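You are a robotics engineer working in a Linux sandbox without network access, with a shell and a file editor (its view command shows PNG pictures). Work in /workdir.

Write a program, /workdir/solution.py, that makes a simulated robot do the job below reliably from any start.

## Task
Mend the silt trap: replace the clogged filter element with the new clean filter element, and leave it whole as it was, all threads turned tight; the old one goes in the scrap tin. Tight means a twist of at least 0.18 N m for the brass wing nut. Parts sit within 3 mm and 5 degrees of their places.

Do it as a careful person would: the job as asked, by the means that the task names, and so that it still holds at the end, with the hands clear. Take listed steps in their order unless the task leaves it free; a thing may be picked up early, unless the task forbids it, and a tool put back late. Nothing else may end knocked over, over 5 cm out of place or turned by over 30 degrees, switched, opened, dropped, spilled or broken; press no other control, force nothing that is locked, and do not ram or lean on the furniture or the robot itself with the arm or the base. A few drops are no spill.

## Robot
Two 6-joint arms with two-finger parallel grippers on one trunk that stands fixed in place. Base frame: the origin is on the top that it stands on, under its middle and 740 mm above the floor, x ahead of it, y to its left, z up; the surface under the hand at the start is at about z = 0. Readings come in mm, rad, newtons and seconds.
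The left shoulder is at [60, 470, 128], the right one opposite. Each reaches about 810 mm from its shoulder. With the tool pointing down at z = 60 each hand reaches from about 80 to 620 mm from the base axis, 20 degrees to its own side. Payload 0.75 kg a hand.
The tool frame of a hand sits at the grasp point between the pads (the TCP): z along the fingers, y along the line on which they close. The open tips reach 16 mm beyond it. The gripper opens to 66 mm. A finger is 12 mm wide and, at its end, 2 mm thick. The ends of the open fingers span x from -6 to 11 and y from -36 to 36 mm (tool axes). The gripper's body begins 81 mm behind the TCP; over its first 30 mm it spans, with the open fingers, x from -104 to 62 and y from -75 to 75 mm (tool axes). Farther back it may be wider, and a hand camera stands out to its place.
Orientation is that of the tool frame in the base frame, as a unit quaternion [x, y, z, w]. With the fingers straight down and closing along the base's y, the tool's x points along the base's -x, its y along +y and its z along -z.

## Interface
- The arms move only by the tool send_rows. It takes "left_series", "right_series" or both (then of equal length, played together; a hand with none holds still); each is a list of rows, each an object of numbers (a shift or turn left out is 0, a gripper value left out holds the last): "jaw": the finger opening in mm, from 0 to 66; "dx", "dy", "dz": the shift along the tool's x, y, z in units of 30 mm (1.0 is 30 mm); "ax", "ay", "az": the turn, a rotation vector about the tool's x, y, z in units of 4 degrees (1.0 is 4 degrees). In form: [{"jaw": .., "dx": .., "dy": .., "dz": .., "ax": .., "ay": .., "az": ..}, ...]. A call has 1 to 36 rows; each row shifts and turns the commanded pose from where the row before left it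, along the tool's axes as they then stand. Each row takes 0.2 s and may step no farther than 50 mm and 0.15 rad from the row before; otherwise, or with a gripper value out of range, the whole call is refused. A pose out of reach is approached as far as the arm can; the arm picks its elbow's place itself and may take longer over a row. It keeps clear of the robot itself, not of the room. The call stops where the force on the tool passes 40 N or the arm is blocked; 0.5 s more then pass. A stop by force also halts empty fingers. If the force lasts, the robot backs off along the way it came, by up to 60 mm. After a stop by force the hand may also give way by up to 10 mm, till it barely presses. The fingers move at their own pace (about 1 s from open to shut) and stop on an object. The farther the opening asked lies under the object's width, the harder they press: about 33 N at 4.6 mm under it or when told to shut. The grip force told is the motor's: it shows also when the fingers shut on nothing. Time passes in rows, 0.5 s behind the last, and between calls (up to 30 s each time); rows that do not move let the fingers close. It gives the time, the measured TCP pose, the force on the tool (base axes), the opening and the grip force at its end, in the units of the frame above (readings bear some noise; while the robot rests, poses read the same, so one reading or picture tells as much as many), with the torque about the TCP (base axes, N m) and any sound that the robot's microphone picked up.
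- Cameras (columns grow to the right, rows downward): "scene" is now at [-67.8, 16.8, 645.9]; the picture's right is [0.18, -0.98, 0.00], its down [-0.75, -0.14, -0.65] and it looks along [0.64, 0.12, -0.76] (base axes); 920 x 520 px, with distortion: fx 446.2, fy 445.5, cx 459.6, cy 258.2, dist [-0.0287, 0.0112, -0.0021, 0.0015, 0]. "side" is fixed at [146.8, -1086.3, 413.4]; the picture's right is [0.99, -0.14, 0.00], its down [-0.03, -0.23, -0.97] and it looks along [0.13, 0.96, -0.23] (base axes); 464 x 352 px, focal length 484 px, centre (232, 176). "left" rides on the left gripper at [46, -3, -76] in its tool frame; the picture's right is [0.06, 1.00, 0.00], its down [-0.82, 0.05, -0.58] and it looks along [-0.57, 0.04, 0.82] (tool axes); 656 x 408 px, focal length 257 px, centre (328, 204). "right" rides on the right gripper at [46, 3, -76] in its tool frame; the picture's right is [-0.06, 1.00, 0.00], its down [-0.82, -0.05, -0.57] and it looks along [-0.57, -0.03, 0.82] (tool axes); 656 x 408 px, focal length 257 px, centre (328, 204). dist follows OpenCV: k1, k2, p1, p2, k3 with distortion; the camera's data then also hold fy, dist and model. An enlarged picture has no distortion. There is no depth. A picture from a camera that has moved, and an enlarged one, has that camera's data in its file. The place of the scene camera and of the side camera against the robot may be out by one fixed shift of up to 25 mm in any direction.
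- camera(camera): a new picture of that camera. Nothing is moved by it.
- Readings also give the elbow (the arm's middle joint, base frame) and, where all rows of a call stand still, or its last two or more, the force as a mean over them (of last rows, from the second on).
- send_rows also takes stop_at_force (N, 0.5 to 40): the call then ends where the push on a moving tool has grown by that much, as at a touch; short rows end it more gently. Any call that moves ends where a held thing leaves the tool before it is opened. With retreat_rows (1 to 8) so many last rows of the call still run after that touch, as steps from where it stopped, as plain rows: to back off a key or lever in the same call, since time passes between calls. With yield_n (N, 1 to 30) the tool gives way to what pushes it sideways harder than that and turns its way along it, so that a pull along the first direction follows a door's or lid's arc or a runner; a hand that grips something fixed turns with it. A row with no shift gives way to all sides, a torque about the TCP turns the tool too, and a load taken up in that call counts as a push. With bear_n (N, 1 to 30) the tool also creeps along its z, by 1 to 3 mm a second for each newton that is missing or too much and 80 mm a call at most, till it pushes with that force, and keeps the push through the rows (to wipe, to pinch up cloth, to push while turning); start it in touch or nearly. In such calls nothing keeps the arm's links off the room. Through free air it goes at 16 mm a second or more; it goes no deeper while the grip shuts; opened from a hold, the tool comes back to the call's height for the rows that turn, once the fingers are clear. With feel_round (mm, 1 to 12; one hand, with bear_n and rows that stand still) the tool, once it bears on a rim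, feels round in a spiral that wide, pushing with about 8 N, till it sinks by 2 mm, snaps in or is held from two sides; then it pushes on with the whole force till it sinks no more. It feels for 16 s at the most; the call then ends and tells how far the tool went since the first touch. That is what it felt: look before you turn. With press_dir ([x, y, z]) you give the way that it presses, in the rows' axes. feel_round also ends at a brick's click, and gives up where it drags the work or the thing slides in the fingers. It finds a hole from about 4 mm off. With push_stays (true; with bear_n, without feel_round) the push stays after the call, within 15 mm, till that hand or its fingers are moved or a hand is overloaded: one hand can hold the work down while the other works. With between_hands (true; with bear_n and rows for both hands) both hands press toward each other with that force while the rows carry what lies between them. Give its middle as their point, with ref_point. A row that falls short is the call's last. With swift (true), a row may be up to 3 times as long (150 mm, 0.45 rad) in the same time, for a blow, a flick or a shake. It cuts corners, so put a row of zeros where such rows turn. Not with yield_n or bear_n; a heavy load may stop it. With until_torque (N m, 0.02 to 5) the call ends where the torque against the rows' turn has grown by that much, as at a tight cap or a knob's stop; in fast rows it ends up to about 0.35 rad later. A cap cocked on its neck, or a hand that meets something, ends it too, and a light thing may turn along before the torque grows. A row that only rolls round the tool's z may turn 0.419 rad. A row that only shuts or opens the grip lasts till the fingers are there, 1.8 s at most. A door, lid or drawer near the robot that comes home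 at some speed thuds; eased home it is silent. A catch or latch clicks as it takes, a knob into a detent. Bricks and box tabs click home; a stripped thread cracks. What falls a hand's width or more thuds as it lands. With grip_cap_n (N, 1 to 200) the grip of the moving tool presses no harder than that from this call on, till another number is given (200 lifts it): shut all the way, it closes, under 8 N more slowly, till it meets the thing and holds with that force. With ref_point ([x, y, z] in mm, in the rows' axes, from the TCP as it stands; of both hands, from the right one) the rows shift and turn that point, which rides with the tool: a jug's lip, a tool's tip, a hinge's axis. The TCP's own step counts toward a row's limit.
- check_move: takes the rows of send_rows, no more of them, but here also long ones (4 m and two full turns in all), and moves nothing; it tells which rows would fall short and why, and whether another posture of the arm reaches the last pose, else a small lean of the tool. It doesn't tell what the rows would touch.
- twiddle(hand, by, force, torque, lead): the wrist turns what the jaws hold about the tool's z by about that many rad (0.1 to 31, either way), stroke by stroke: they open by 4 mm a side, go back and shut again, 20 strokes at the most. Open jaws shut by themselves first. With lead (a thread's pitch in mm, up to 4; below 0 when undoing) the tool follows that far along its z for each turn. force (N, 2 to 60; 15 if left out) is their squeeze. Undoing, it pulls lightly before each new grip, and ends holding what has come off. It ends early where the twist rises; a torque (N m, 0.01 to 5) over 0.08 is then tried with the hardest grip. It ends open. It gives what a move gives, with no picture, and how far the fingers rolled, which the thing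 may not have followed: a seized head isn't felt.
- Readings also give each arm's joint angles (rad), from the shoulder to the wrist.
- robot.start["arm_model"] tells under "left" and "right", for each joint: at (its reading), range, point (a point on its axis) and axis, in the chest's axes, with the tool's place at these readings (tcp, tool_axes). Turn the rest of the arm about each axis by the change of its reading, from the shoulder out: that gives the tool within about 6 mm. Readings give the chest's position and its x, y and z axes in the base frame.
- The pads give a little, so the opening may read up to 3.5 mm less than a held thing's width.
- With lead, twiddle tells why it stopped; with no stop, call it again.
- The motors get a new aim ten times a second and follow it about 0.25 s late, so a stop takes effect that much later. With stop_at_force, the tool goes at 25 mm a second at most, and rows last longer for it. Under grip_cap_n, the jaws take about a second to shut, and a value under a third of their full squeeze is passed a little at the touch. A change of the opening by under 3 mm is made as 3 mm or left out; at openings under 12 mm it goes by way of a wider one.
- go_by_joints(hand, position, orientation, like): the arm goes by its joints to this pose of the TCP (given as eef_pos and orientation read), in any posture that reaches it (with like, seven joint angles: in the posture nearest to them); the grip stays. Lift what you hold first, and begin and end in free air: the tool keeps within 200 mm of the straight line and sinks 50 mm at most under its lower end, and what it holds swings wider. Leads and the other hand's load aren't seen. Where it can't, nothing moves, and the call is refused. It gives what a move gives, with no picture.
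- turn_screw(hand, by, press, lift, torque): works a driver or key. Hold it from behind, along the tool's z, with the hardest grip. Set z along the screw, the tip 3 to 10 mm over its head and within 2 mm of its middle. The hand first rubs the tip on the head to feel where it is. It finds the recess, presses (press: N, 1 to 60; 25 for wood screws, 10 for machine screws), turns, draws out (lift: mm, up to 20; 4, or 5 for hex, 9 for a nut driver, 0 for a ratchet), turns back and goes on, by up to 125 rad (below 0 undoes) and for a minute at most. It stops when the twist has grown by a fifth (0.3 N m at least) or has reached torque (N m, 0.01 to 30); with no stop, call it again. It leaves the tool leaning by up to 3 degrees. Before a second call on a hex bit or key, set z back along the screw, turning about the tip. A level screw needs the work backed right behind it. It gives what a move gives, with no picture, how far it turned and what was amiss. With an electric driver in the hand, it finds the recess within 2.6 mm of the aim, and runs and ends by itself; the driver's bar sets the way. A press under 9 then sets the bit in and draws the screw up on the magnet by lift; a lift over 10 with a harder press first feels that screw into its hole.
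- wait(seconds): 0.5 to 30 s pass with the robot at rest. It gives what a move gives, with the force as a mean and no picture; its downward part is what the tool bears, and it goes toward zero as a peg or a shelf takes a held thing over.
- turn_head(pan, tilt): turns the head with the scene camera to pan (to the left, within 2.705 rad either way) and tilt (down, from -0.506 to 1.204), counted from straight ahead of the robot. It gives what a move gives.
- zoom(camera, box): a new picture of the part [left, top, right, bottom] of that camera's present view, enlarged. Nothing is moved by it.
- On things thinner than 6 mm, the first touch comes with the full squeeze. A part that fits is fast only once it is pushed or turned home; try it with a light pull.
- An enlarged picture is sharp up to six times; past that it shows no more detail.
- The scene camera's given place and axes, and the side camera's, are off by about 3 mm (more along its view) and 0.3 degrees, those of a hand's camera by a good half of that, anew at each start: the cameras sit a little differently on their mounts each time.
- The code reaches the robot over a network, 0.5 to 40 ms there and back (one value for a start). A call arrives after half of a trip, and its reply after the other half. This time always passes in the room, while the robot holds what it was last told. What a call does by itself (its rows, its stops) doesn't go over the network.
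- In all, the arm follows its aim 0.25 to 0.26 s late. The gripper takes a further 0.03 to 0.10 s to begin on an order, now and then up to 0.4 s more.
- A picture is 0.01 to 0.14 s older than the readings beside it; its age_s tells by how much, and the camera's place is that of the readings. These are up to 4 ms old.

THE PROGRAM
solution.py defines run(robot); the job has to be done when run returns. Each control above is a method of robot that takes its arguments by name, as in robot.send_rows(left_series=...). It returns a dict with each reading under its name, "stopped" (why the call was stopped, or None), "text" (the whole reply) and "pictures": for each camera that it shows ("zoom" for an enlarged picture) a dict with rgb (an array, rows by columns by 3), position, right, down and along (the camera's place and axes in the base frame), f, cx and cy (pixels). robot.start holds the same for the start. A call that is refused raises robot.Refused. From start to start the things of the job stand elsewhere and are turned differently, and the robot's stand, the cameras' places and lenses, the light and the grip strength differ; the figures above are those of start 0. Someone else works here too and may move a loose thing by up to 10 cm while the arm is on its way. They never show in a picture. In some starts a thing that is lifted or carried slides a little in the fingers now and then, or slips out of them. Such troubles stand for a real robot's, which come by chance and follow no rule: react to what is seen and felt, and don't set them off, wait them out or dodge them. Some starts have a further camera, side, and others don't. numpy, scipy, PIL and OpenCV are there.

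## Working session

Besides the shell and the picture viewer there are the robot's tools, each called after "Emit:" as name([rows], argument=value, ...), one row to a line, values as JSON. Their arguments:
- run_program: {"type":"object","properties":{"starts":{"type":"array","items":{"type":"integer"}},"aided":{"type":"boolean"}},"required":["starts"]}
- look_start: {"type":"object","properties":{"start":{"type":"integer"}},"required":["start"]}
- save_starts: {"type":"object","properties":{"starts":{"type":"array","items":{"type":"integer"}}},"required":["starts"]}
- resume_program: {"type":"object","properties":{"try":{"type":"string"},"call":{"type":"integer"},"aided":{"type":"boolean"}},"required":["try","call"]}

Start 0 reads:
time_s: 0.0
left_eef_pos: [308.6, 175.0, 275.6]
left_orientation: [0.001, 1.0, 0.003, -0.004]
left_ft_force: [-1.1, -0.5, -0.1]
left_torque: [-0.02, 0.02, -0.02]
left_grip_width: 65.9
left_grasp_force: 0.1
left_joint angles: [0.869, 0.113, 0.0, 1.269, 0.002, 1.77, 0.867]
left_elbow: [120.0, 399.1, 418.9]
right_eef_pos: [285.3, -53.0, 274.0]
right_orientation: [0.0, 1.0, -0.006, -0.003]
right_ft_force: [-0.2, 0.9, 0.8]
right_torque: [-0.05, -0.02, 0.01]
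right_grip_width: 65.9
right_grasp_force: 0.1
right_joint angles: [1.075, 0.513, 0.0, 0.668, 0.002, 1.974, 1.073]
right_elbow: [155.2, -295.0, 359.9]
chest position: [0.1, -0.0, 127.9]
chest axes: [[1.0, 0.0, 0.0], [0.0, 1.0, 0.0], [0.0, 0.0, 1.0]]
head pan, tilt: [0.18, 0.862]
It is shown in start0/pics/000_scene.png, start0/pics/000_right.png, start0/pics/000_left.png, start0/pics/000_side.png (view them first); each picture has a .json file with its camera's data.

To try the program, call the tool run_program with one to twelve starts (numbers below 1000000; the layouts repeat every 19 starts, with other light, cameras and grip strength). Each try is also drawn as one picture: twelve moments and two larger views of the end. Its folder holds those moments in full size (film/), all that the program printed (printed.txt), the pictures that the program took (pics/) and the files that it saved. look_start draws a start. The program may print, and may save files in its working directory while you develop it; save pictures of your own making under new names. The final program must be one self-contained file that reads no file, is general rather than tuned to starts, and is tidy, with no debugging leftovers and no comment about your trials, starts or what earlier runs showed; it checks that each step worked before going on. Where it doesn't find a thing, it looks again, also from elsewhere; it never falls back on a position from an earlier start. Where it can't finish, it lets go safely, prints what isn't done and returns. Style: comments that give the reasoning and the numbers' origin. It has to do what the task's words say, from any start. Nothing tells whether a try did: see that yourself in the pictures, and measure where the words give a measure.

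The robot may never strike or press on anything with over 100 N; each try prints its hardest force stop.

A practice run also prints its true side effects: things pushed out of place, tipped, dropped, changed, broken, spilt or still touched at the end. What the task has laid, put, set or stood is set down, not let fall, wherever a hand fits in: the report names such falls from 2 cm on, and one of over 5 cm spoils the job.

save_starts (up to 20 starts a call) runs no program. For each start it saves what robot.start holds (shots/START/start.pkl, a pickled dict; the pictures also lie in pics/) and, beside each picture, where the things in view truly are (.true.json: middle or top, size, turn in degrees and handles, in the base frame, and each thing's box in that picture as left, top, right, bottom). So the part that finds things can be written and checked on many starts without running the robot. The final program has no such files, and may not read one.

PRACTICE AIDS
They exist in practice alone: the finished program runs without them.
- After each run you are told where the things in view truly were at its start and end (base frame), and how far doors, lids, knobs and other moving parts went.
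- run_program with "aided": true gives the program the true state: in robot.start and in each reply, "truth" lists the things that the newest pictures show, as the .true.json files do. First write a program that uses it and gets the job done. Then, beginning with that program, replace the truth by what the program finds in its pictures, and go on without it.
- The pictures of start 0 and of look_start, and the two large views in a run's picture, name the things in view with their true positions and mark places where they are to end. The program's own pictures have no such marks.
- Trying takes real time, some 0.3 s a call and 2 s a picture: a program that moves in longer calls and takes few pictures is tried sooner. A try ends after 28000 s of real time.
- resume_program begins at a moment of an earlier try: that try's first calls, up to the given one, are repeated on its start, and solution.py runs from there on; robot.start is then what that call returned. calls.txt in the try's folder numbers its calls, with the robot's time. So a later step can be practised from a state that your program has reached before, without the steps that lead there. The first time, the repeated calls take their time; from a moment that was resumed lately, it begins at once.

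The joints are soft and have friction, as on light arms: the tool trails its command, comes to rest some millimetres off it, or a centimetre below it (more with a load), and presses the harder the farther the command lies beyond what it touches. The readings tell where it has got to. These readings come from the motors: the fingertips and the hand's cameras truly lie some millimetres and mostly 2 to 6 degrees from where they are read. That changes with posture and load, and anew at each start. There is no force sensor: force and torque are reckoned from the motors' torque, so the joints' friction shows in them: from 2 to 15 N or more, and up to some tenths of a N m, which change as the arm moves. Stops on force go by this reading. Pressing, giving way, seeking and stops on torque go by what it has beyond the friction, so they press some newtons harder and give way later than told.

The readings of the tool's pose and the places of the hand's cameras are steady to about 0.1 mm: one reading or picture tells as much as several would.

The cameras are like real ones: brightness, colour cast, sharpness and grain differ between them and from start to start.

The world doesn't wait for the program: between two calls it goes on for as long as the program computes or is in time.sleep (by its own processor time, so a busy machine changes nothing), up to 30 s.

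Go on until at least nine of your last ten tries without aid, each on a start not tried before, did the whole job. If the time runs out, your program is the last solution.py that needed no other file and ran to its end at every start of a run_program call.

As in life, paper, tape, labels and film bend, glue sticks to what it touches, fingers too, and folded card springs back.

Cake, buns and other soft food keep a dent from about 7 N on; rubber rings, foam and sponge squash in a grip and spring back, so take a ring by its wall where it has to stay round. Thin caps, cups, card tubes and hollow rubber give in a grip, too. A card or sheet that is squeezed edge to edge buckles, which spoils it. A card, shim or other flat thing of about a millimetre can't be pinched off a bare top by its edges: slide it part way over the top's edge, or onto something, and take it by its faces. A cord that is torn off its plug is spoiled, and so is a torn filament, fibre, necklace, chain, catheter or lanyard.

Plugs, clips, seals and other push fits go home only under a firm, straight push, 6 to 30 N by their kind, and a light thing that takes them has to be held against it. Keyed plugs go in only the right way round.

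```bash
cd /workdir; ls -laR . | head -50; cat start0/pics/*.json | head -150; nproc; free -g; python3 -V
```

```text
.:
total 16
drwxr-xr-x  4 agent agent 4096 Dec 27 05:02 .
drwxr-xr-x 22 root  root  4096 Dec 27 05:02 ..
drwxr-xr-x  2 agent agent 4096 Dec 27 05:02 pics
drwxr-xr-x  3 agent agent 4096 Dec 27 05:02 start0

./pics:
total 8
drwxr-xr-x 2 agent agent 4096 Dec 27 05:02 .
drwxr-xr-x 4 agent agent 4096 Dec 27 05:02 ..

./start0:
total 12
drwxr-xr-x 3 agent agent 4096 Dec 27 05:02 .
drwxr-xr-x 4 agent agent 4096 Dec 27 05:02 ..
drwxr-xr-x 2 agent agent 4096 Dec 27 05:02 pics

./start0/pics:
total 1768
drwxr-xr-x 2 agent agent   4096 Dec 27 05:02 .
drwxr-xr-x 3 agent agent   4096 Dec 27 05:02 ..
-rw-r--r-- 1 agent agent    193 Jan  1  1970 000_left.json
-rw-r--r-- 1 agent agent 363879 Jan  1  1970 000_left.png
-rw-r--r-- 1 agent agent    192 Jan  1  1970 000_right.json
-rw-r--r-- 1 agent agent 352061 Jan  1  1970 000_right.png
-rw-r--r-- 1 agent agent    273 Jan  1  1970 000_scene.json
-rw-r--r-- 1 agent agent 771163 Jan  1  1970 000_scene.png
-rw-r--r-- 1 agent agent    196 Jan  1  1970 000_side.json
-rw-r--r-- 1 agent agent 292360 Jan  1  1970 000_side.png
{"position": [262.8, 172.1, 351.6], "right": [-0.0596, 0.9981, 0.008], "down": [0.821, 0.0445, 0.5692], "along": [0.5677, 0.0405, -0.8222], "f": 257.1, "cx": 328.0, "cy": 204.0, "age_s": 0.023}{"position": [239.5, -49.7, 350.9], "right": [0.058, 0.9983, -0.0122], "down": [0.821, -0.0407, 0.5694], "along": [0.568, -0.043, -0.822], "f": 257.1, "cx": 328.0, "cy": 204.0, "age_s": 0.034}{"position": [-67.8, 16.8, 645.9], "right": [0.1786, -0.9839, 0.0], "down": [-0.7476, -0.1357, -0.6502], "along": [0.6397, 0.1161, -0.7598], "f": 446.2, "cx": 459.6, "cy": 258.2, "fy": 445.5, "dist": [-0.0287, 0.0112, -0.0021, 0.0015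, 0], "model": "radial", "age_s": 0.013}{"position": [146.8, -1086.3, 413.4], "right": [0.9908, -0.1351, 0.0], "down": [-0.0314, -0.2299, -0.9727], "along": [0.1314, 0.9638, -0.232], "f": 483.6, "cx": 232.0, "cy": 176.0, "age_s": 0.072}2
               total        used        free      shared  buff/cache   available
Mem:               3           0           3           0           0           3
Swap:              0           0           0
Python 3.13.15
```

View /workdir/start0/pics/000_scene.png

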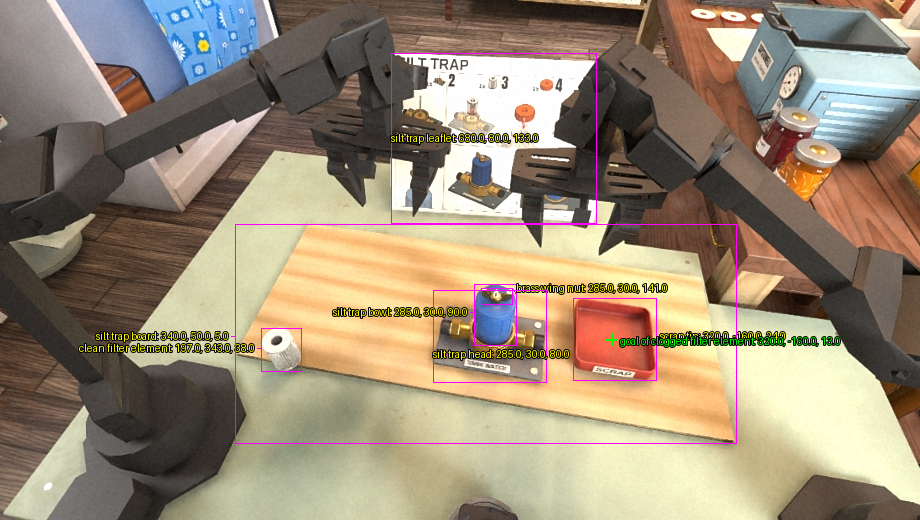

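View /workdir/start0/pics/000_right.png

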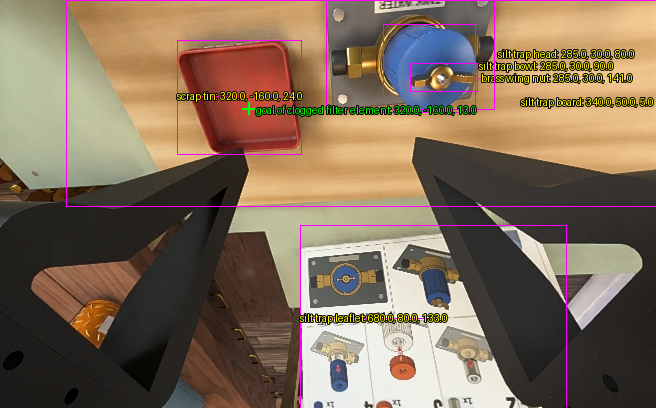

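View /workdir/start0/pics/000_left.png

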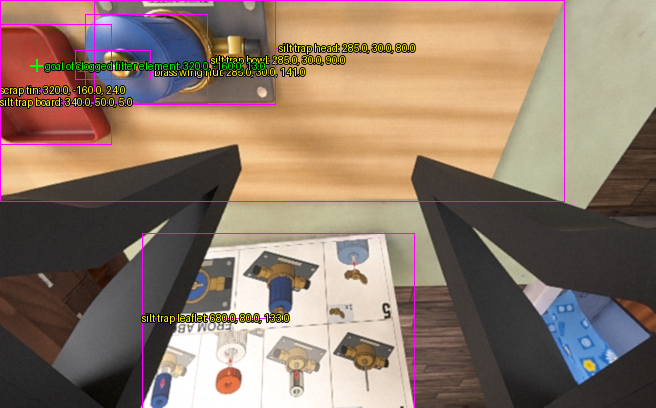

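View /workdir/start0/pics/000_side.png

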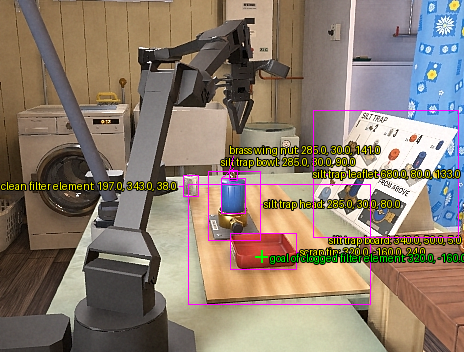

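Emit:
save_starts(starts=[0,1,2,3,4,5,6,7,8,9,10,11,12,13,14,15,16,17,18])

```text
shots/0: start.pkl, pics/000_scene.true.json, pics/000_right.true.json, pics/000_left.true.json, pics/000_side.true.json
shots/1: start.pkl, pics/000_scene.true.json, pics/000_right.true.json, pics/000_left.true.json, pics/000_side.true.json
shots/2: start.pkl, pics/000_scene.true.json, pics/000_right.true.json, pics/000_left.true.json, pics/000_side.true.json
shots/3: start.pkl, pics/000_scene.true.json, pics/000_right.true.json, pics/000_left.true.json, pics/000_side.true.json
shots/4: start.pkl, pics/000_scene.true.json, pics/000_right.true.json, pics/000_left.true.json, pics/000_side.true.json
shots/5: start.pkl, pics/000_scene.true.json, pics/000_right.true.json, pics/000_left.true.json, pics/000_side.true.json
shots/6: start.pkl, pics/000_scene.true.json, pics/000_right.true.json, pics/000_left.true.json, pics/000_side.true.json
shots/7: start.pkl, pics/000_scene.true.json, pics/000_right.true.json, pics/000_left.true.json, pics/000_side.true.json
shots/8: start.pkl, pics/000_scene.true.json, pics/000_right.true.json, pics/000_left.true.json, pics/000_side.true.json
shots/9: start.pkl, pics/000_scene.true.json, pics/000_right.true.json, pics/000_left.true.json, pics/000_side.true.json
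shots/10: start.pkl, pics/000_scene.true.json, pics/000_right.true.json, pics/000_left.true.json, pics/000_side.true.json
shots/11: start.pkl, pics/000_scene.true.json, pics/000_right.true.json, pics/000_left.true.json, pics/000_side.true.json
shots/12: start.pkl, pics/000_scene.true.json, pics/000_right.true.json, pics/000_left.true.json, pics/000_side.true.json
shots/13: start.pkl, pics/000_scene.true.json, pics/000_right.true.json, pics/000_left.true.json, pics/000_side.true.json
shots/14: start.pkl, pics/000_scene.true.json, pics/000_right.true.json, pics/000_left.true.json, pics/000_side.true.json
shots/15: start.pkl, pics/000_scene.true.json, pics/000_right.true.json, pics/000_left.true.json, pics/000_side.true.json
shots/16: start.pkl, pics/000_scene.true.json, pics/000_right.true.json, pics/000_left.true.json, pics/000_side.true.json
shots/17: start.pkl, pics/000_scene.true.json, pics/000_right.true.json, pics/000_left.true.json, pics/000_side.true.json
shots/18: start.pkl, pics/000_scene.true.json, pics/000_right.true.json, pics/000_left.true.json, pics/000_side.true.json
```

```bash
cd /workdir; ls shots/0 shots/0/pics; cat shots/0/pics/000_scene.true.json; echo; python3 -c "
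import pickle,numpy as np
d=pickle.load(open('shots/0/start.pkl','rb'))
for k,v in d.items():
    if k=='pictures':
        for c,p in v.items():
            print(c,{a:(b.shape if hasattr(b,'shape') and b.size>10 else b) for a,b in p.items()})
    else: print(k,repr(v))
"; pip list 2>/dev/null
```

```text
shots/0:
pics
start.pkl

shots/0/pics:
000_left.json
000_left.png
000_left.true.json
000_right.json
000_right.png
000_right.true.json
000_scene.json
000_scene.png
000_scene.true.json
000_side.json
000_side.png
000_side.true.json
{"time_s": 0.0, "things": [{"name": "clean filter element", "centre": [197.0, 343.0, 38.0], "size": [43.0, 43.0, 58.0], "yaw": -175.0, "tilt": 0, "foot_top_z": [9.0, 67.0], "box": [261, 328, 301, 371]}, {"name": "silt trap bowl", "centre": [285.0, 30.0, 90.0], "size": [58.0, 58.0, 82.0], "yaw": -90.0, "tilt": 0, "foot_top_z": [49.0, 131.0], "box": [474, 284, 516, 345]}, {"name": "brass wing nut", "centre": [285.0, 30.0, 141.0], "size": [44.0, 17.0, 20.0], "yaw": -90.0, "tilt": 0, "foot_top_z": [131.0, 151.0], "box": [481, 288, 512, 304]}, {"name": "scrap tin", "top": [320.0, -160.0, 13.0], "size": [114.0, 114.0], "yaw": -90.0}, {"name": "silt trap head", "centre": [285.0, 30.0, 80.0], "size": [170.0, 110.0, 142.0], "yaw": -90.0, "tilt": 0, "foot_top_z": [9.0, 151.0], "box": [433, 290, 546, 382]}, {"name": "scrap tin", "centre": [320.0, -160.0, 24.0], "size": [120.0, 120.0, 30.0], "yaw": -90.0, "tilt": 0, "foot_top_z": [9.0, 39.0], "box": [573, 298, 656, 380]}, {"name": "silt trap board", "centre": [340.0, 50.0, 5.0], "size": [760.0, 300.0, 9.0], "yaw": -90.0, "tilt": 0, "foot_top_z": [0.0, 9.0], "box": [235, 224, 736, 443]}, {"name": "silt trap leaflet", "centre": [680.0, 80.0, 133.0], "size": [420.0, 193.0, 265.0], "yaw": -85.0, "tilt": 0, "foot_top_z":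 [0.0, 265.0], "box": [391, 53, 596, 223]}]}
stopped None
text 'time_s: 0.0\nleft_eef_pos: [308.6, 175.0, 275.6]\nleft_orientation: [0.001, 1.0, 0.003, -0.004]\nleft_ft_force: [-1.1, -0.5, -0.1]\nleft_torque: [-0.02, 0.02, -0.02]\nleft_grip_width: 65.9\nleft_grasp_force: 0.1\nleft_joint angles: [0.869, 0.113, 0.0, 1.269, 0.002, 1.77, 0.867]\nleft_elbow: [120.0, 399.1, 418.9]\nright_eef_pos: [285.3, -53.0, 274.0]\nright_orientation: [0.0, 1.0, -0.006, -0.003]\nright_ft_force: [-0.2, 0.9, 0.8]\nright_torque: [-0.05, -0.02, 0.01]\nright_grip_width: 65.9\nright_grasp_force: 0.1\nright_joint angles: [1.075, 0.513, 0.0, 0.668, 0.002, 1.974, 1.073]\nright_elbow: [155.2, -295.0, 359.9]\nchest position: [0.1, -0.0, 127.9]\nchest axes: [[1.0, 0.0, 0.0], [0.0, 1.0, 0.0], [0.0, 0.0, 1.0]]\nhead pan, tilt: [0.18, 0.862]'
time_s 0.0
left_eef_pos [308.6, 175.0, 275.6]
left_orientation [0.001, 1.0, 0.003, -0.004]
left_ft_force [-1.1, -0.5, -0.1]
left_torque [-0.02, 0.02, -0.02]
left_grip_width 65.9
left_grasp_force 0.1
left_joint angles [0.869, 0.113, 0.0, 1.269, 0.002, 1.77, 0.867]
left_elbow [120.0, 399.1, 418.9]
right_eef_pos [285.3, -53.0, 274.0]
right_orientation [0.0, 1.0, -0.006, -0.003]
right_ft_force [-0.2, 0.9, 0.8]
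right_torque [-0.05, -0.02, 0.01]
right_grip_width 65.9
right_grasp_force 0.1
right_joint angles [1.075, 0.513, 0.0, 0.668, 0.002, 1.974, 1.073]
right_elbow [155.2, -295.0, 359.9]
chest position [0.1, -0.0, 127.9]
chest axes [[1.0, 0.0, 0.0], [0.0, 1.0, 0.0], [0.0, 0.0, 1.0]]
head pan, tilt [0.18, 0.862]
scene {'position': array([-67.8,  16.8, 645.9]), 'right': array([ 0.1786, -0.9839,  0.    ]), 'down': array([-0.7476, -0.1357, -0.6502]), 'along': array([ 0.6397,  0.1161, -0.7598]), 'f': 446.2, 'cx': 459.6, 'cy': 258.2, 'fy': 445.5, 'dist': array([-0.0287,  0.0112, -0.0021,  0.0015,  0.    ]), 'model': 'radial', 'age_s': 0.013, 'rgb': (520, 920, 3)}
right {'position': array([239.5, -49.7, 350.9]), 'right': array([ 0.058 ,  0.9983, -0.0122]), 'down': array([ 0.821 , -0.0407,  0.5694]), 'along': array([ 0.568, -0.043, -0.822]), 'f': 257.1, 'cx': 328.0, 'cy': 204.0, 'age_s': 0.034, 'rgb': (408, 656, 3)}
left {'position': array([262.8, 172.1, 351.6]), 'right': array([-0.0596,  0.9981,  0.008 ]), 'down': array([0.821 , 0.0445, 0.5692]), 'along': array([ 0.5677,  0.0405, -0.8222]), 'f': 257.1, 'cx': 328.0, 'cy': 204.0, 'age_s': 0.023, 'rgb': (408, 656, 3)}
side {'position': array([  146.8, -1086.3,   413.4]), 'right': array([ 0.9908, -0.1351,  0.    ]), 'down': array([-0.0314, -0.2299, -0.9727]), 'along': array([ 0.1314,  0.9638, -0.232 ]), 'f': 483.6, 'cx': 232.0, 'cy': 176.0, 'age_s': 0.072, 'rgb': (352, 464, 3)}
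arm_model {'left': {'at': [0.86987, 0.11345, 0.0, 1.26955, 0.00105, 1.76924, 0.86813], 'range': [[-3.05433, 3.05433], [-1.81514, 1.22173], [0.0, 0.0], [0.03491, 3.10669], [-3.05433, 3.05433], [-1.8326, 2.19911], [-3.05433, 3.05433]], 'point': [[60.0, 470.0, -48.0], [60.0, 470.0, 0.0], [60.0, 470.0, 0.0], [120.1, 398.8, 291.4], [246.8, 248.7, 328.7], [310.2, 173.6, 347.4], [309.4, 174.4, 242.6]], 'axis': [[0.0, 0.0, -1.0], [0.7642, 0.645, 0.0], [0.0, 0.0, 0.0], [0.7642, 0.645, 0.0], [-0.6336, 0.7508, -0.1867], [0.7643, 0.6448, -0.0011], [0.0077, -0.0074, 0.9999]], 'slides': [False, False, False, False, False, False, False], 'tcp': [308.7, 175.1, 147.6], 'tool_axes': [[-1.0, 0.001, 0.0069], [0.0011, 1.0, 0.0074], [-0.0069, 0.0074, -0.9999]]}, 'right': {'at': [1.07495, 0.51365, 0.0, 0.66846, 0.0014, 1.97379, 1.07408], 'range': [[-3.05433, 3.05433], [-1.81514, 1.22173], [0.0, 0.0], [0.03491, 3.10669], [-3.05433, 3.05433], [-1.8326, 2.19911], [-3.05433, 3.05433]], 'point': [[60.0, -470.0, -48.0], [60.0, -470.0, 0.0], [60.0, -470.0, 0.0], [154.8, -294.7, 232.1], [242.9, -132.0, 307.9], [286.9, -50.6, 345.8], [286.1, -51.8, 241.1]], 'axis': [[0.0, 0.0, 1.0], [-0.8795, 0.4758, 0.0], [0.0, 0.0, 0.0], [-0.8795, 0.4758, 0.0], [0.4403, 0.8139, 0.3791], [-0.8798, 0.4753, 0.0013], [-0.0079, -0.012, -0.9999]], 'slides': [False, False, False, False, False, False, False], 'tcp': [285.4, -53.0, 146.1], 'tool_axes': [[-1.0, -0.0005, 0.0071], [-0.0006, 0.9999, -0.012], [-0.0071, -0.012, -0.9999]]}}
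```

```bash
cd /workdir; python3 -c "
import pickle,numpy as np,json,glob
for s in range(19):
    d=pickle.load(open(f'shots/{s}/start.pkl','rb'))
    th={}
    for f in glob.glob(f'shots/{s}/pics/*.true.json'):
        for t in json.load(open(f))['things']:
            if 'centre' in t: th[t['name']]=t
    print(s,d['left_eef_pos'],d['right_eef_pos'],d['head pan, tilt'],d['chest position'],list(d['pictures']), d['pictures']['scene']['position'],d['pictures']['scene']['f'])
    for n,t in sorted(th.items()): print('    ',n,t['centre'],t['size'],t['yaw'],t['foot_top_z'])
"
python3 - <<'E'
from PIL import Image
for k,(a,b) in enumerate([(0,6),(6,12),(12,19)]):
    W=Image.new('RGB',(920*2,520*((b-a+1)//2)))
    for i,s in enumerate(range(a,b)):
        W.paste(Image.open(f'/workdir/shots/{s}/pics/000_scene.png'),((i%2)*920,(i//2)*520))
    W.save(f'/workdir/pics/m{k}.png')
E
```

```text
0 [308.6, 175.0, 275.6] [285.3, -53.0, 274.0] [0.18, 0.862] [0.1, -0.0, 127.9] ['scene', 'right', 'left', 'side'] [-67.8  16.8 645.9] 446.2
     brass wing nut [285.0, 30.0, 141.0] [44.0, 17.0, 20.0] -90.0 [131.0, 151.0]
     clean filter element [197.0, 343.0, 38.0] [43.0, 43.0, 58.0] -175.0 [9.0, 67.0]
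     scrap tin [320.0, -160.0, 24.0] [120.0, 120.0, 30.0] -90.0 [9.0, 39.0]
     silt trap board [340.0, 50.0, 5.0] [760.0, 300.0, 9.0] -90.0 [0.0, 9.0]
     silt trap bowl [285.0, 30.0, 90.0] [58.0, 58.0, 82.0] -90.0 [49.0, 131.0]
     silt trap head [285.0, 30.0, 80.0] [170.0, 110.0, 142.0] -90.0 [9.0, 151.0]
     silt trap leaflet [680.0, 80.0, 133.0] [420.0, 193.0, 265.0] -85.0 [0.0, 265.0]
1 [338.7, 245.9, 276.3] [278.6, -78.9, 275.0] [-0.024, 1.045] [-0.2, 0.1, 128.1] ['scene', 'right', 'left', 'side'] [-80.7  -1.9 630.1] 368.9
     brass wing nut [285.0, 30.0, 141.0] [44.0, 17.0, 20.0] -90.0 [131.0, 151.0]
     clean filter element [250.0, 259.0, 38.0] [43.0, 43.0, 58.0] 78.0 [9.0, 67.0]
     scrap tin [320.0, -160.0, 24.0] [120.0, 120.0, 30.0] -90.0 [9.0, 39.0]
     silt trap board [340.0, 50.0, 5.0] [760.0, 300.0, 9.0] -90.0 [0.0, 9.0]
     silt trap bowl [285.0, 30.0, 90.0] [58.0, 58.0, 82.0] -90.0 [49.0, 131.0]
     silt trap head [285.0, 30.0, 80.0] [170.0, 110.0, 142.0] -90.0 [9.0, 151.0]
     silt trap leaflet [686.0, 95.0, 133.0] [420.0, 193.0, 265.0] -92.0 [0.0, 265.0]
2 [286.9, 43.6, 274.3] [304.0, -181.8, 276.5] [0.009, 1.031] [-0.0, -0.1, 128.1] ['scene', 'right', 'left', 'side'] [-7.950e+01  6.000e-01  6.311e+02] 391.6
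     brass wing nut [285.0, -70.0, 141.0] [44.0, 17.0, 20.0] -90.0 [131.0, 151.0]
     clean filter element [221.0, 195.0, 38.0] [43.0, 43.0, 58.0] -140.0 [9.0, 67.0]
     scrap tin [320.0, -260.0, 24.0] [120.0, 120.0, 30.0] -90.0 [9.0, 39.0]
     silt trap board [340.0, -50.0, 5.0] [760.0, 300.0, 9.0] -90.0 [0.0, 9.0]
     silt trap bowl [285.0, -70.0, 90.0] [58.0, 58.0, 82.0] -90.0 [49.0, 131.0]
     silt trap head [285.0, -70.0, 80.0] [170.0, 110.0, 142.0] -90.0 [9.0, 151.0]
     silt trap leaflet [687.0, -23.0, 133.0] [420.0, 193.0, 265.0] -94.0 [0.0, 265.0]
3 [328.7, 134.1, 274.8] [316.0, -160.2, 275.5] [0.093, 1.089] [0.1, 0.0, 128.1] ['scene', 'right', 'left', 'side'] [-84.9   7.1 626.7] 428.1
     brass wing nut [285.0, 30.0, 141.0] [44.0, 17.0, 20.0] -90.0 [131.0, 151.0]
     clean filter element [132.0, 67.0, 22.0] [43.0, 43.0, 58.0] 80.0 [0.0, 43.0]
     jar of marmalade [610.0, -450.0, 170.0] [72.0, 72.0, 100.0] 170.0 [120.0, 220.0]
     scrap tin [320.0, -160.0, 24.0] [120.0, 120.0, 30.0] -90.0 [9.0, 39.0]
     silt trap board [340.0, 50.0, 5.0] [760.0, 300.0, 9.0] -90.0 [0.0, 9.0]
     silt trap bowl [285.0, 30.0, 90.0] [58.0, 58.0, 82.0] -90.0 [49.0, 131.0]
     silt trap head [285.0, 30.0, 80.0] [170.0, 110.0, 142.0] -90.0 [9.0, 151.0]
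     silt trap leaflet [702.0, 62.0, 133.0] [420.0, 193.0, 265.0] -91.0 [0.0, 265.0]
4 [278.4, 82.3, 274.6] [289.0, -204.9, 276.2] [0.117, 1.185] [-0.1, 0.0, 128.0] ['scene', 'right', 'left', 'side'] [-94.    7.8 619.8] 451.5
     brass wing nut [285.0, -70.0, 141.0] [44.0, 17.0, 20.0] -90.0 [131.0, 151.0]
     clean filter element [214.0, 206.0, 38.0] [43.0, 43.0, 58.0] 66.0 [9.0, 67.0]
     scrap tin [320.0, -260.0, 24.0] [120.0, 120.0, 30.0] -90.0 [9.0, 39.0]
     silt trap board [340.0, -50.0, 5.0] [760.0, 300.0, 9.0] -90.0 [0.0, 9.0]
     silt trap bowl [285.0, -70.0, 90.0] [58.0, 58.0, 82.0] -90.0 [49.0, 131.0]
     silt trap head [285.0, -70.0, 80.0] [170.0, 110.0, 142.0] -90.0 [9.0, 151.0]
5 [335.8, 114.9, 274.8] [296.1, -194.4, 298.9] [-0.033, 1.086] [0.0, 0.2, 128.0] ['scene', 'right', 'left', 'side'] [-84.3  -2.6 626.9] 363.2
     brass wing nut [285.0, -70.0, 141.0] [44.0, 17.0, 20.0] -90.0 [131.0, 151.0]
     clean filter element [148.0, 264.0, 21.0] [43.0, 43.0, 58.0] 92.0 [-6.0, 47.0]
     scrap tin [320.0, -260.0, 24.0] [120.0, 120.0, 30.0] -90.0 [9.0, 39.0]
     silt trap board [340.0, -50.0, 5.0] [760.0, 300.0, 9.0] -90.0 [0.0, 9.0]
     silt trap bowl [285.0, -70.0, 90.0] [58.0, 58.0, 82.0] -90.0 [49.0, 131.0]
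     silt trap head [285.0, -70.0, 80.0] [170.0, 110.0, 142.0] -90.0 [9.0, 151.0]
     silt trap leaflet [703.0, -36.0, 133.0] [420.0, 193.0, 265.0] -91.0 [0.0, 265.0]
6 [283.3, 64.1, 273.9] [322.0, -267.7, 275.7] [-0.005, 1.035] [0.1, 0.1, 128.0] ['scene', 'right', 'left', 'side'] [-7.980e+01 -5.000e-01  6.309e+02] 435.8
     brass wing nut [285.0, -70.0, 141.0] [44.0, 17.0, 20.0] -90.0 [131.0, 151.0]
     clean filter element [193.0, 202.0, 38.0] [43.0, 43.0, 58.0] -170.0 [9.0, 67.0]
     jar of marmalade [610.0, -550.0, 170.0] [72.0, 72.0, 100.0] 170.0 [120.0, 220.0]
     scrap tin [320.0, -260.0, 24.0] [120.0, 120.0, 30.0] -90.0 [9.0, 39.0]
     silt trap board [340.0, -50.0, 5.0] [760.0, 300.0, 9.0] -90.0 [0.0, 9.0]
     silt trap bowl [285.0, -70.0, 90.0] [58.0, 58.0, 82.0] -90.0 [49.0, 131.0]
     silt trap head [285.0, -70.0, 80.0] [170.0, 110.0, 142.0] -90.0 [9.0, 151.0]
     silt trap leaflet [677.0, -11.0, 133.0] [420.0, 193.0, 265.0] -98.0 [0.0, 265.0]
7 [292.3, 200.6, 276.2] [281.4, -72.1, 274.3] [0.363, 1.023] [-0.2, -0.0, 128.0] ['scene', 'right', 'left', 'side'] [-84.   28.9 631.9] 389.1
     brass wing nut [285.0, 30.0, 141.0] [44.0, 17.0, 20.0] -90.0 [131.0, 151.0]
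     clean filter element [361.0, 347.0, 38.0] [43.0, 43.0, 58.0] 97.0 [9.0, 67.0]
     scrap tin [320.0, -160.0, 24.0] [120.0, 120.0, 30.0] -90.0 [9.0, 39.0]
     silt trap board [340.0, 50.0, 5.0] [760.0, 300.0, 9.0] -90.0 [0.0, 9.0]
     silt trap bowl [285.0, 30.0, 90.0] [58.0, 58.0, 82.0] -90.0 [49.0, 131.0]
     silt trap head [285.0, 30.0, 80.0] [170.0, 110.0, 142.0] -90.0 [9.0, 151.0]
8 [277.4, 85.4, 274.8] [326.6, -137.6, 274.8] [0.072, 1.019] [0.1, -0.1, 127.9] ['scene', 'right', 'left', 'side'] [-78.6   5.8 632.2] 413.8
     brass wing nut [285.0, -20.0, 141.0] [44.0, 17.0, 20.0] -90.0 [131.0, 151.0]
     clean filter element [214.0, 237.0, 38.0] [43.0, 43.0, 58.0] 82.0 [9.0, 67.0]
     scrap tin [320.0, -210.0, 24.0] [120.0, 120.0, 30.0] -90.0 [9.0, 39.0]
     silt trap board [340.0, 0.0, 5.0] [760.0, 300.0, 9.0] -90.0 [0.0, 9.0]
     silt trap bowl [285.0, -20.0, 90.0] [58.0, 58.0, 82.0] -90.0 [49.0, 131.0]
     silt trap head [285.0, -20.0, 80.0] [170.0, 110.0, 142.0] -90.0 [9.0, 151.0]
     silt trap leaflet [681.0, 12.0, 133.0] [420.0, 193.0, 265.0] -95.0 [0.0, 265.0]
9 [279.0, 79.9, 275.2] [304.2, -182.2, 274.9] [0.159, 0.857] [-0.1, 0.1, 127.9] ['scene', 'right', 'left', 'side'] [-67.   14.9 646.5] 450.7
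     brass wing nut [285.0, -70.0, 141.0] [44.0, 17.0, 20.0] -90.0 [131.0, 151.0]
     clean filter element [257.0, 251.0, 38.0] [43.0, 43.0, 58.0] -166.0 [9.0, 67.0]
     scrap tin [320.0, -260.0, 24.0] [120.0, 120.0, 30.0] -90.0 [9.0, 39.0]
     silt trap board [340.0, -50.0, 5.0] [760.0, 300.0, 9.0] -90.0 [0.0, 9.0]
     silt trap bowl [285.0, -70.0, 90.0] [58.0, 58.0, 82.0] -90.0 [49.0, 131.0]
     silt trap head [285.0, -70.0, 80.0] [170.0, 110.0, 142.0] -90.0 [9.0, 151.0]
     silt trap leaflet [675.0, -12.0, 133.0] [420.0, 193.0, 265.0] -93.0 [0.0, 265.0]
10 [313.9, 165.3, 274.8] [329.2, -131.5, 274.7] [-0.033, 0.881] [0.1, 0.1, 128.0] ['scene', 'right', 'left', 'side'] [-67.7  -3.  644.1] 383.9
     brass wing nut [285.0, 30.0, 141.0] [44.0, 17.0, 20.0] -90.0 [131.0, 151.0]
     clean filter element [210.0, 213.0, 38.0] [43.0, 43.0, 58.0] 77.0 [9.0, 67.0]
     jar of marmalade [610.0, -450.0, 170.0] [72.0, 72.0, 100.0] 170.0 [120.0, 220.0]
     scrap tin [320.0, -160.0, 24.0] [120.0, 120.0, 30.0] -90.0 [9.0, 39.0]
     silt trap board [340.0, 50.0, 5.0] [760.0, 300.0, 9.0] -90.0 [0.0, 9.0]
     silt trap bowl [285.0, 30.0, 90.0] [58.0, 58.0, 82.0] -90.0 [49.0, 131.0]
     silt trap head [285.0, 30.0, 80.0] [170.0, 110.0, 142.0] -90.0 [9.0, 151.0]
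     silt trap leaflet [679.0, 59.0, 133.0] [420.0, 193.0, 265.0] -83.0 [0.0, 265.0]
11 [308.7, 175.0, 306.0] [283.0, -63.8, 274.5] [0.044, 1.075] [0.1, -0.0, 128.0] ['scene', 'right', 'left', 'side'] [-83.3   3.3 627.8] 386.5
     brass wing nut [285.0, 30.0, 141.0] [44.0, 17.0, 20.0] -90.0 [131.0, 151.0]
     clean filter element [146.0, 159.0, 22.0] [43.0, 43.0, 58.0] -85.0 [-9.0, 52.0]
     scrap tin [320.0, -160.0, 24.0] [120.0, 120.0, 30.0] -90.0 [9.0, 39.0]
     silt trap board [340.0, 50.0, 5.0] [760.0, 300.0, 9.0] -90.0 [0.0, 9.0]
     silt trap bowl [285.0, 30.0, 90.0] [58.0, 58.0, 82.0] -90.0 [49.0, 131.0]
     silt trap head [285.0, 30.0, 80.0] [170.0, 110.0, 142.0] -90.0 [9.0, 151.0]
     silt trap leaflet [695.0, 75.0, 133.0] [420.0, 193.0, 265.0] -88.0 [0.0, 265.0]
12 [296.3, 194.2, 276.2] [275.3, -91.2, 274.8] [0.115, 1.007] [0.1, 0.0, 128.1] ['scene', 'right', 'left', 'side'] [-78.    9.5 633.1] 358.2
     brass wing nut [285.0, 30.0, 141.0] [44.0, 17.0, 20.0] -90.0 [131.0, 151.0]
     clean filter element [288.0, 256.0, 38.0] [43.0, 43.0, 58.0] -30.0 [9.0, 67.0]
     scrap tin [320.0, -160.0, 24.0] [120.0, 120.0, 30.0] -90.0 [9.0, 39.0]
     silt trap board [340.0, 50.0, 5.0] [760.0, 300.0, 9.0] -90.0 [0.0, 9.0]
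     silt trap bowl [285.0, 30.0, 90.0] [58.0, 58.0, 82.0] -90.0 [49.0, 131.0]
     silt trap head [285.0, 30.0, 80.0] [170.0, 110.0, 142.0] -90.0 [9.0, 151.0]
13 [287.9, 40.6, 273.6] [295.6, -194.8, 276.1] [0.063, 0.988] [0.0, -0.1, 128.3] ['scene', 'right', 'left', 'side'] [-76.    5.2 634.8] 410.4
     brass wing nut [285.0, -70.0, 141.0] [44.0, 17.0, 20.0] -90.0 [131.0, 151.0]
     clean filter element [196.0, 134.0, 38.0] [43.0, 43.0, 58.0] -43.0 [9.0, 67.0]
     scrap tin [320.0, -260.0, 24.0] [120.0, 120.0, 30.0] -90.0 [9.0, 39.0]
     silt trap board [340.0, -50.0, 5.0] [760.0, 300.0, 9.0] -90.0 [0.0, 9.0]
     silt trap bowl [285.0, -70.0, 90.0] [58.0, 58.0, 82.0] -90.0 [49.0, 131.0]
     silt trap head [285.0, -70.0, 80.0] [170.0, 110.0, 142.0] -90.0 [9.0, 151.0]
     silt trap leaflet [674.0, -41.0, 133.0] [420.0, 193.0, 265.0] -98.0 [0.0, 265.0]
14 [277.9, 83.3, 274.4] [293.7, -197.5, 275.9] [-0.145, 0.981] [-0.0, -0.1, 127.9] ['scene', 'right', 'left', 'side'] [-76.1 -12.2 635.4] 441.8
     brass wing nut [285.0, -70.0, 141.0] [44.0, 17.0, 20.0] -90.0 [131.0, 151.0]
     clean filter element [369.0, 184.0, 38.0] [43.0, 43.0, 58.0] 3.0 [9.0, 67.0]
     scrap tin [320.0, -260.0, 24.0] [120.0, 120.0, 30.0] -90.0 [9.0, 39.0]
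     silt trap board [340.0, -50.0, 5.0] [760.0, 300.0, 9.0] -90.0 [0.0, 9.0]
     silt trap bowl [285.0, -70.0, 90.0] [58.0, 58.0, 82.0] -90.0 [49.0, 131.0]
     silt trap head [285.0, -70.0, 80.0] [170.0, 110.0, 142.0] -90.0 [9.0, 151.0]
15 [302.4, 185.3, 276.2] [282.4, -67.2, 274.1] [0.319, 1.147] [-0.1, 0.0, 128.0] ['scene', 'right', 'left', 'side'] [-93.4  22.1 622.5] 396.0
     brass wing nut [285.0, 30.0, 141.0] [44.0, 17.0, 20.0] -90.0 [131.0, 151.0]
     clean filter element [146.0, 208.0, 22.0] [43.0, 43.0, 58.0] 86.0 [-1.0, 44.0]
     scrap tin [320.0, -160.0, 24.0] [120.0, 120.0, 30.0] -90.0 [9.0, 39.0]
     silt trap board [340.0, 50.0, 5.0] [760.0, 300.0, 9.0] -90.0 [0.0, 9.0]
     silt trap bowl [285.0, 30.0, 90.0] [58.0, 58.0, 82.0] -90.0 [49.0, 131.0]
     silt trap head [285.0, 30.0, 80.0] [170.0, 110.0, 142.0] -90.0 [9.0, 151.0]
     silt trap leaflet [685.0, 44.0, 133.0] [420.0, 193.0, 265.0] -89.0 [0.0, 265.0]
16 [285.9, 50.3, 273.9] [333.1, -294.6, 306.6] [-0.222, 0.944] [-0.1, -0.1, 128.0] ['scene', 'right', 'left', 'side'] [-74.5 -19.4 638.4] 350.8
     brass wing nut [285.0, -70.0, 141.0] [44.0, 17.0, 20.0] -90.0 [131.0, 151.0]
     clean filter element [258.0, 128.0, 38.0] [43.0, 43.0, 58.0] 102.0 [9.0, 67.0]
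     jar of marmalade [610.0, -550.0, 170.0] [72.0, 72.0, 100.0] 170.0 [120.0, 220.0]
     scrap tin [320.0, -260.0, 24.0] [120.0, 120.0, 30.0] -90.0 [9.0, 39.0]
     silt trap board [340.0, -50.0, 5.0] [760.0, 300.0, 9.0] -90.0 [0.0, 9.0]
     silt trap bowl [285.0, -70.0, 90.0] [58.0, 58.0, 82.0] -90.0 [49.0, 131.0]
     silt trap head [285.0, -70.0, 80.0] [170.0, 110.0, 142.0] -90.0 [9.0, 151.0]
     silt trap leaflet [677.0, -22.0, 133.0] [420.0, 193.0, 265.0] -97.0 [0.0, 265.0]
17 [336.4, 248.8, 275.9] [281.1, -72.5, 274.6] [0.192, 1.009] [-0.1, 0.1, 128.2] ['scene', 'right', 'left', 'side'] [-79.1  15.7 633. ] 410.6
     brass wing nut [285.0, 30.0, 141.0] [44.0, 17.0, 20.0] -90.0 [131.0, 151.0]
     clean filter element [291.0, 363.0, 38.0] [43.0, 43.0, 58.0] 33.0 [9.0, 67.0]
     scrap tin [320.0, -160.0, 24.0] [120.0, 120.0, 30.0] -90.0 [9.0, 39.0]
     silt trap board [340.0, 50.0, 5.0] [760.0, 300.0, 9.0] -90.0 [0.0, 9.0]
     silt trap bowl [285.0, 30.0, 90.0] [58.0, 58.0, 82.0] -90.0 [49.0, 131.0]
     silt trap head [285.0, 30.0, 80.0] [170.0, 110.0, 142.0] -90.0 [9.0, 151.0]
     silt trap leaflet [679.0, 72.0, 133.0] [420.0, 193.0, 265.0] -83.0 [0.0, 265.0]
18 [288.4, 34.2, 274.7] [298.1, -191.6, 275.7] [0.157, 0.934] [-0.0, -0.1, 128.0] ['scene', 'right', 'left', 'side'] [-72.6  13.9 639.4] 400.3
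     brass wing nut [285.0, -70.0, 141.0] [44.0, 17.0, 20.0] -90.0 [131.0, 151.0]
     clean filter element [254.0, 185.0, 38.0] [43.0, 43.0, 58.0] -10.0 [9.0, 67.0]
     scrap tin [320.0, -260.0, 24.0] [120.0, 120.0, 30.0] -90.0 [9.0, 39.0]
     silt trap board [340.0, -50.0, 5.0] [760.0, 300.0, 9.0] -90.0 [0.0, 9.0]
     silt trap bowl [285.0, -70.0, 90.0] [58.0, 58.0, 82.0] -90.0 [49.0, 131.0]
     silt trap head [285.0, -70.0, 80.0] [170.0, 110.0, 142.0] -90.0 [9.0, 151.0]
     silt trap leaflet [688.0, -34.0, 133.0] [420.0, 193.0, 265.0] -93.0 [0.0, 265.0]
```

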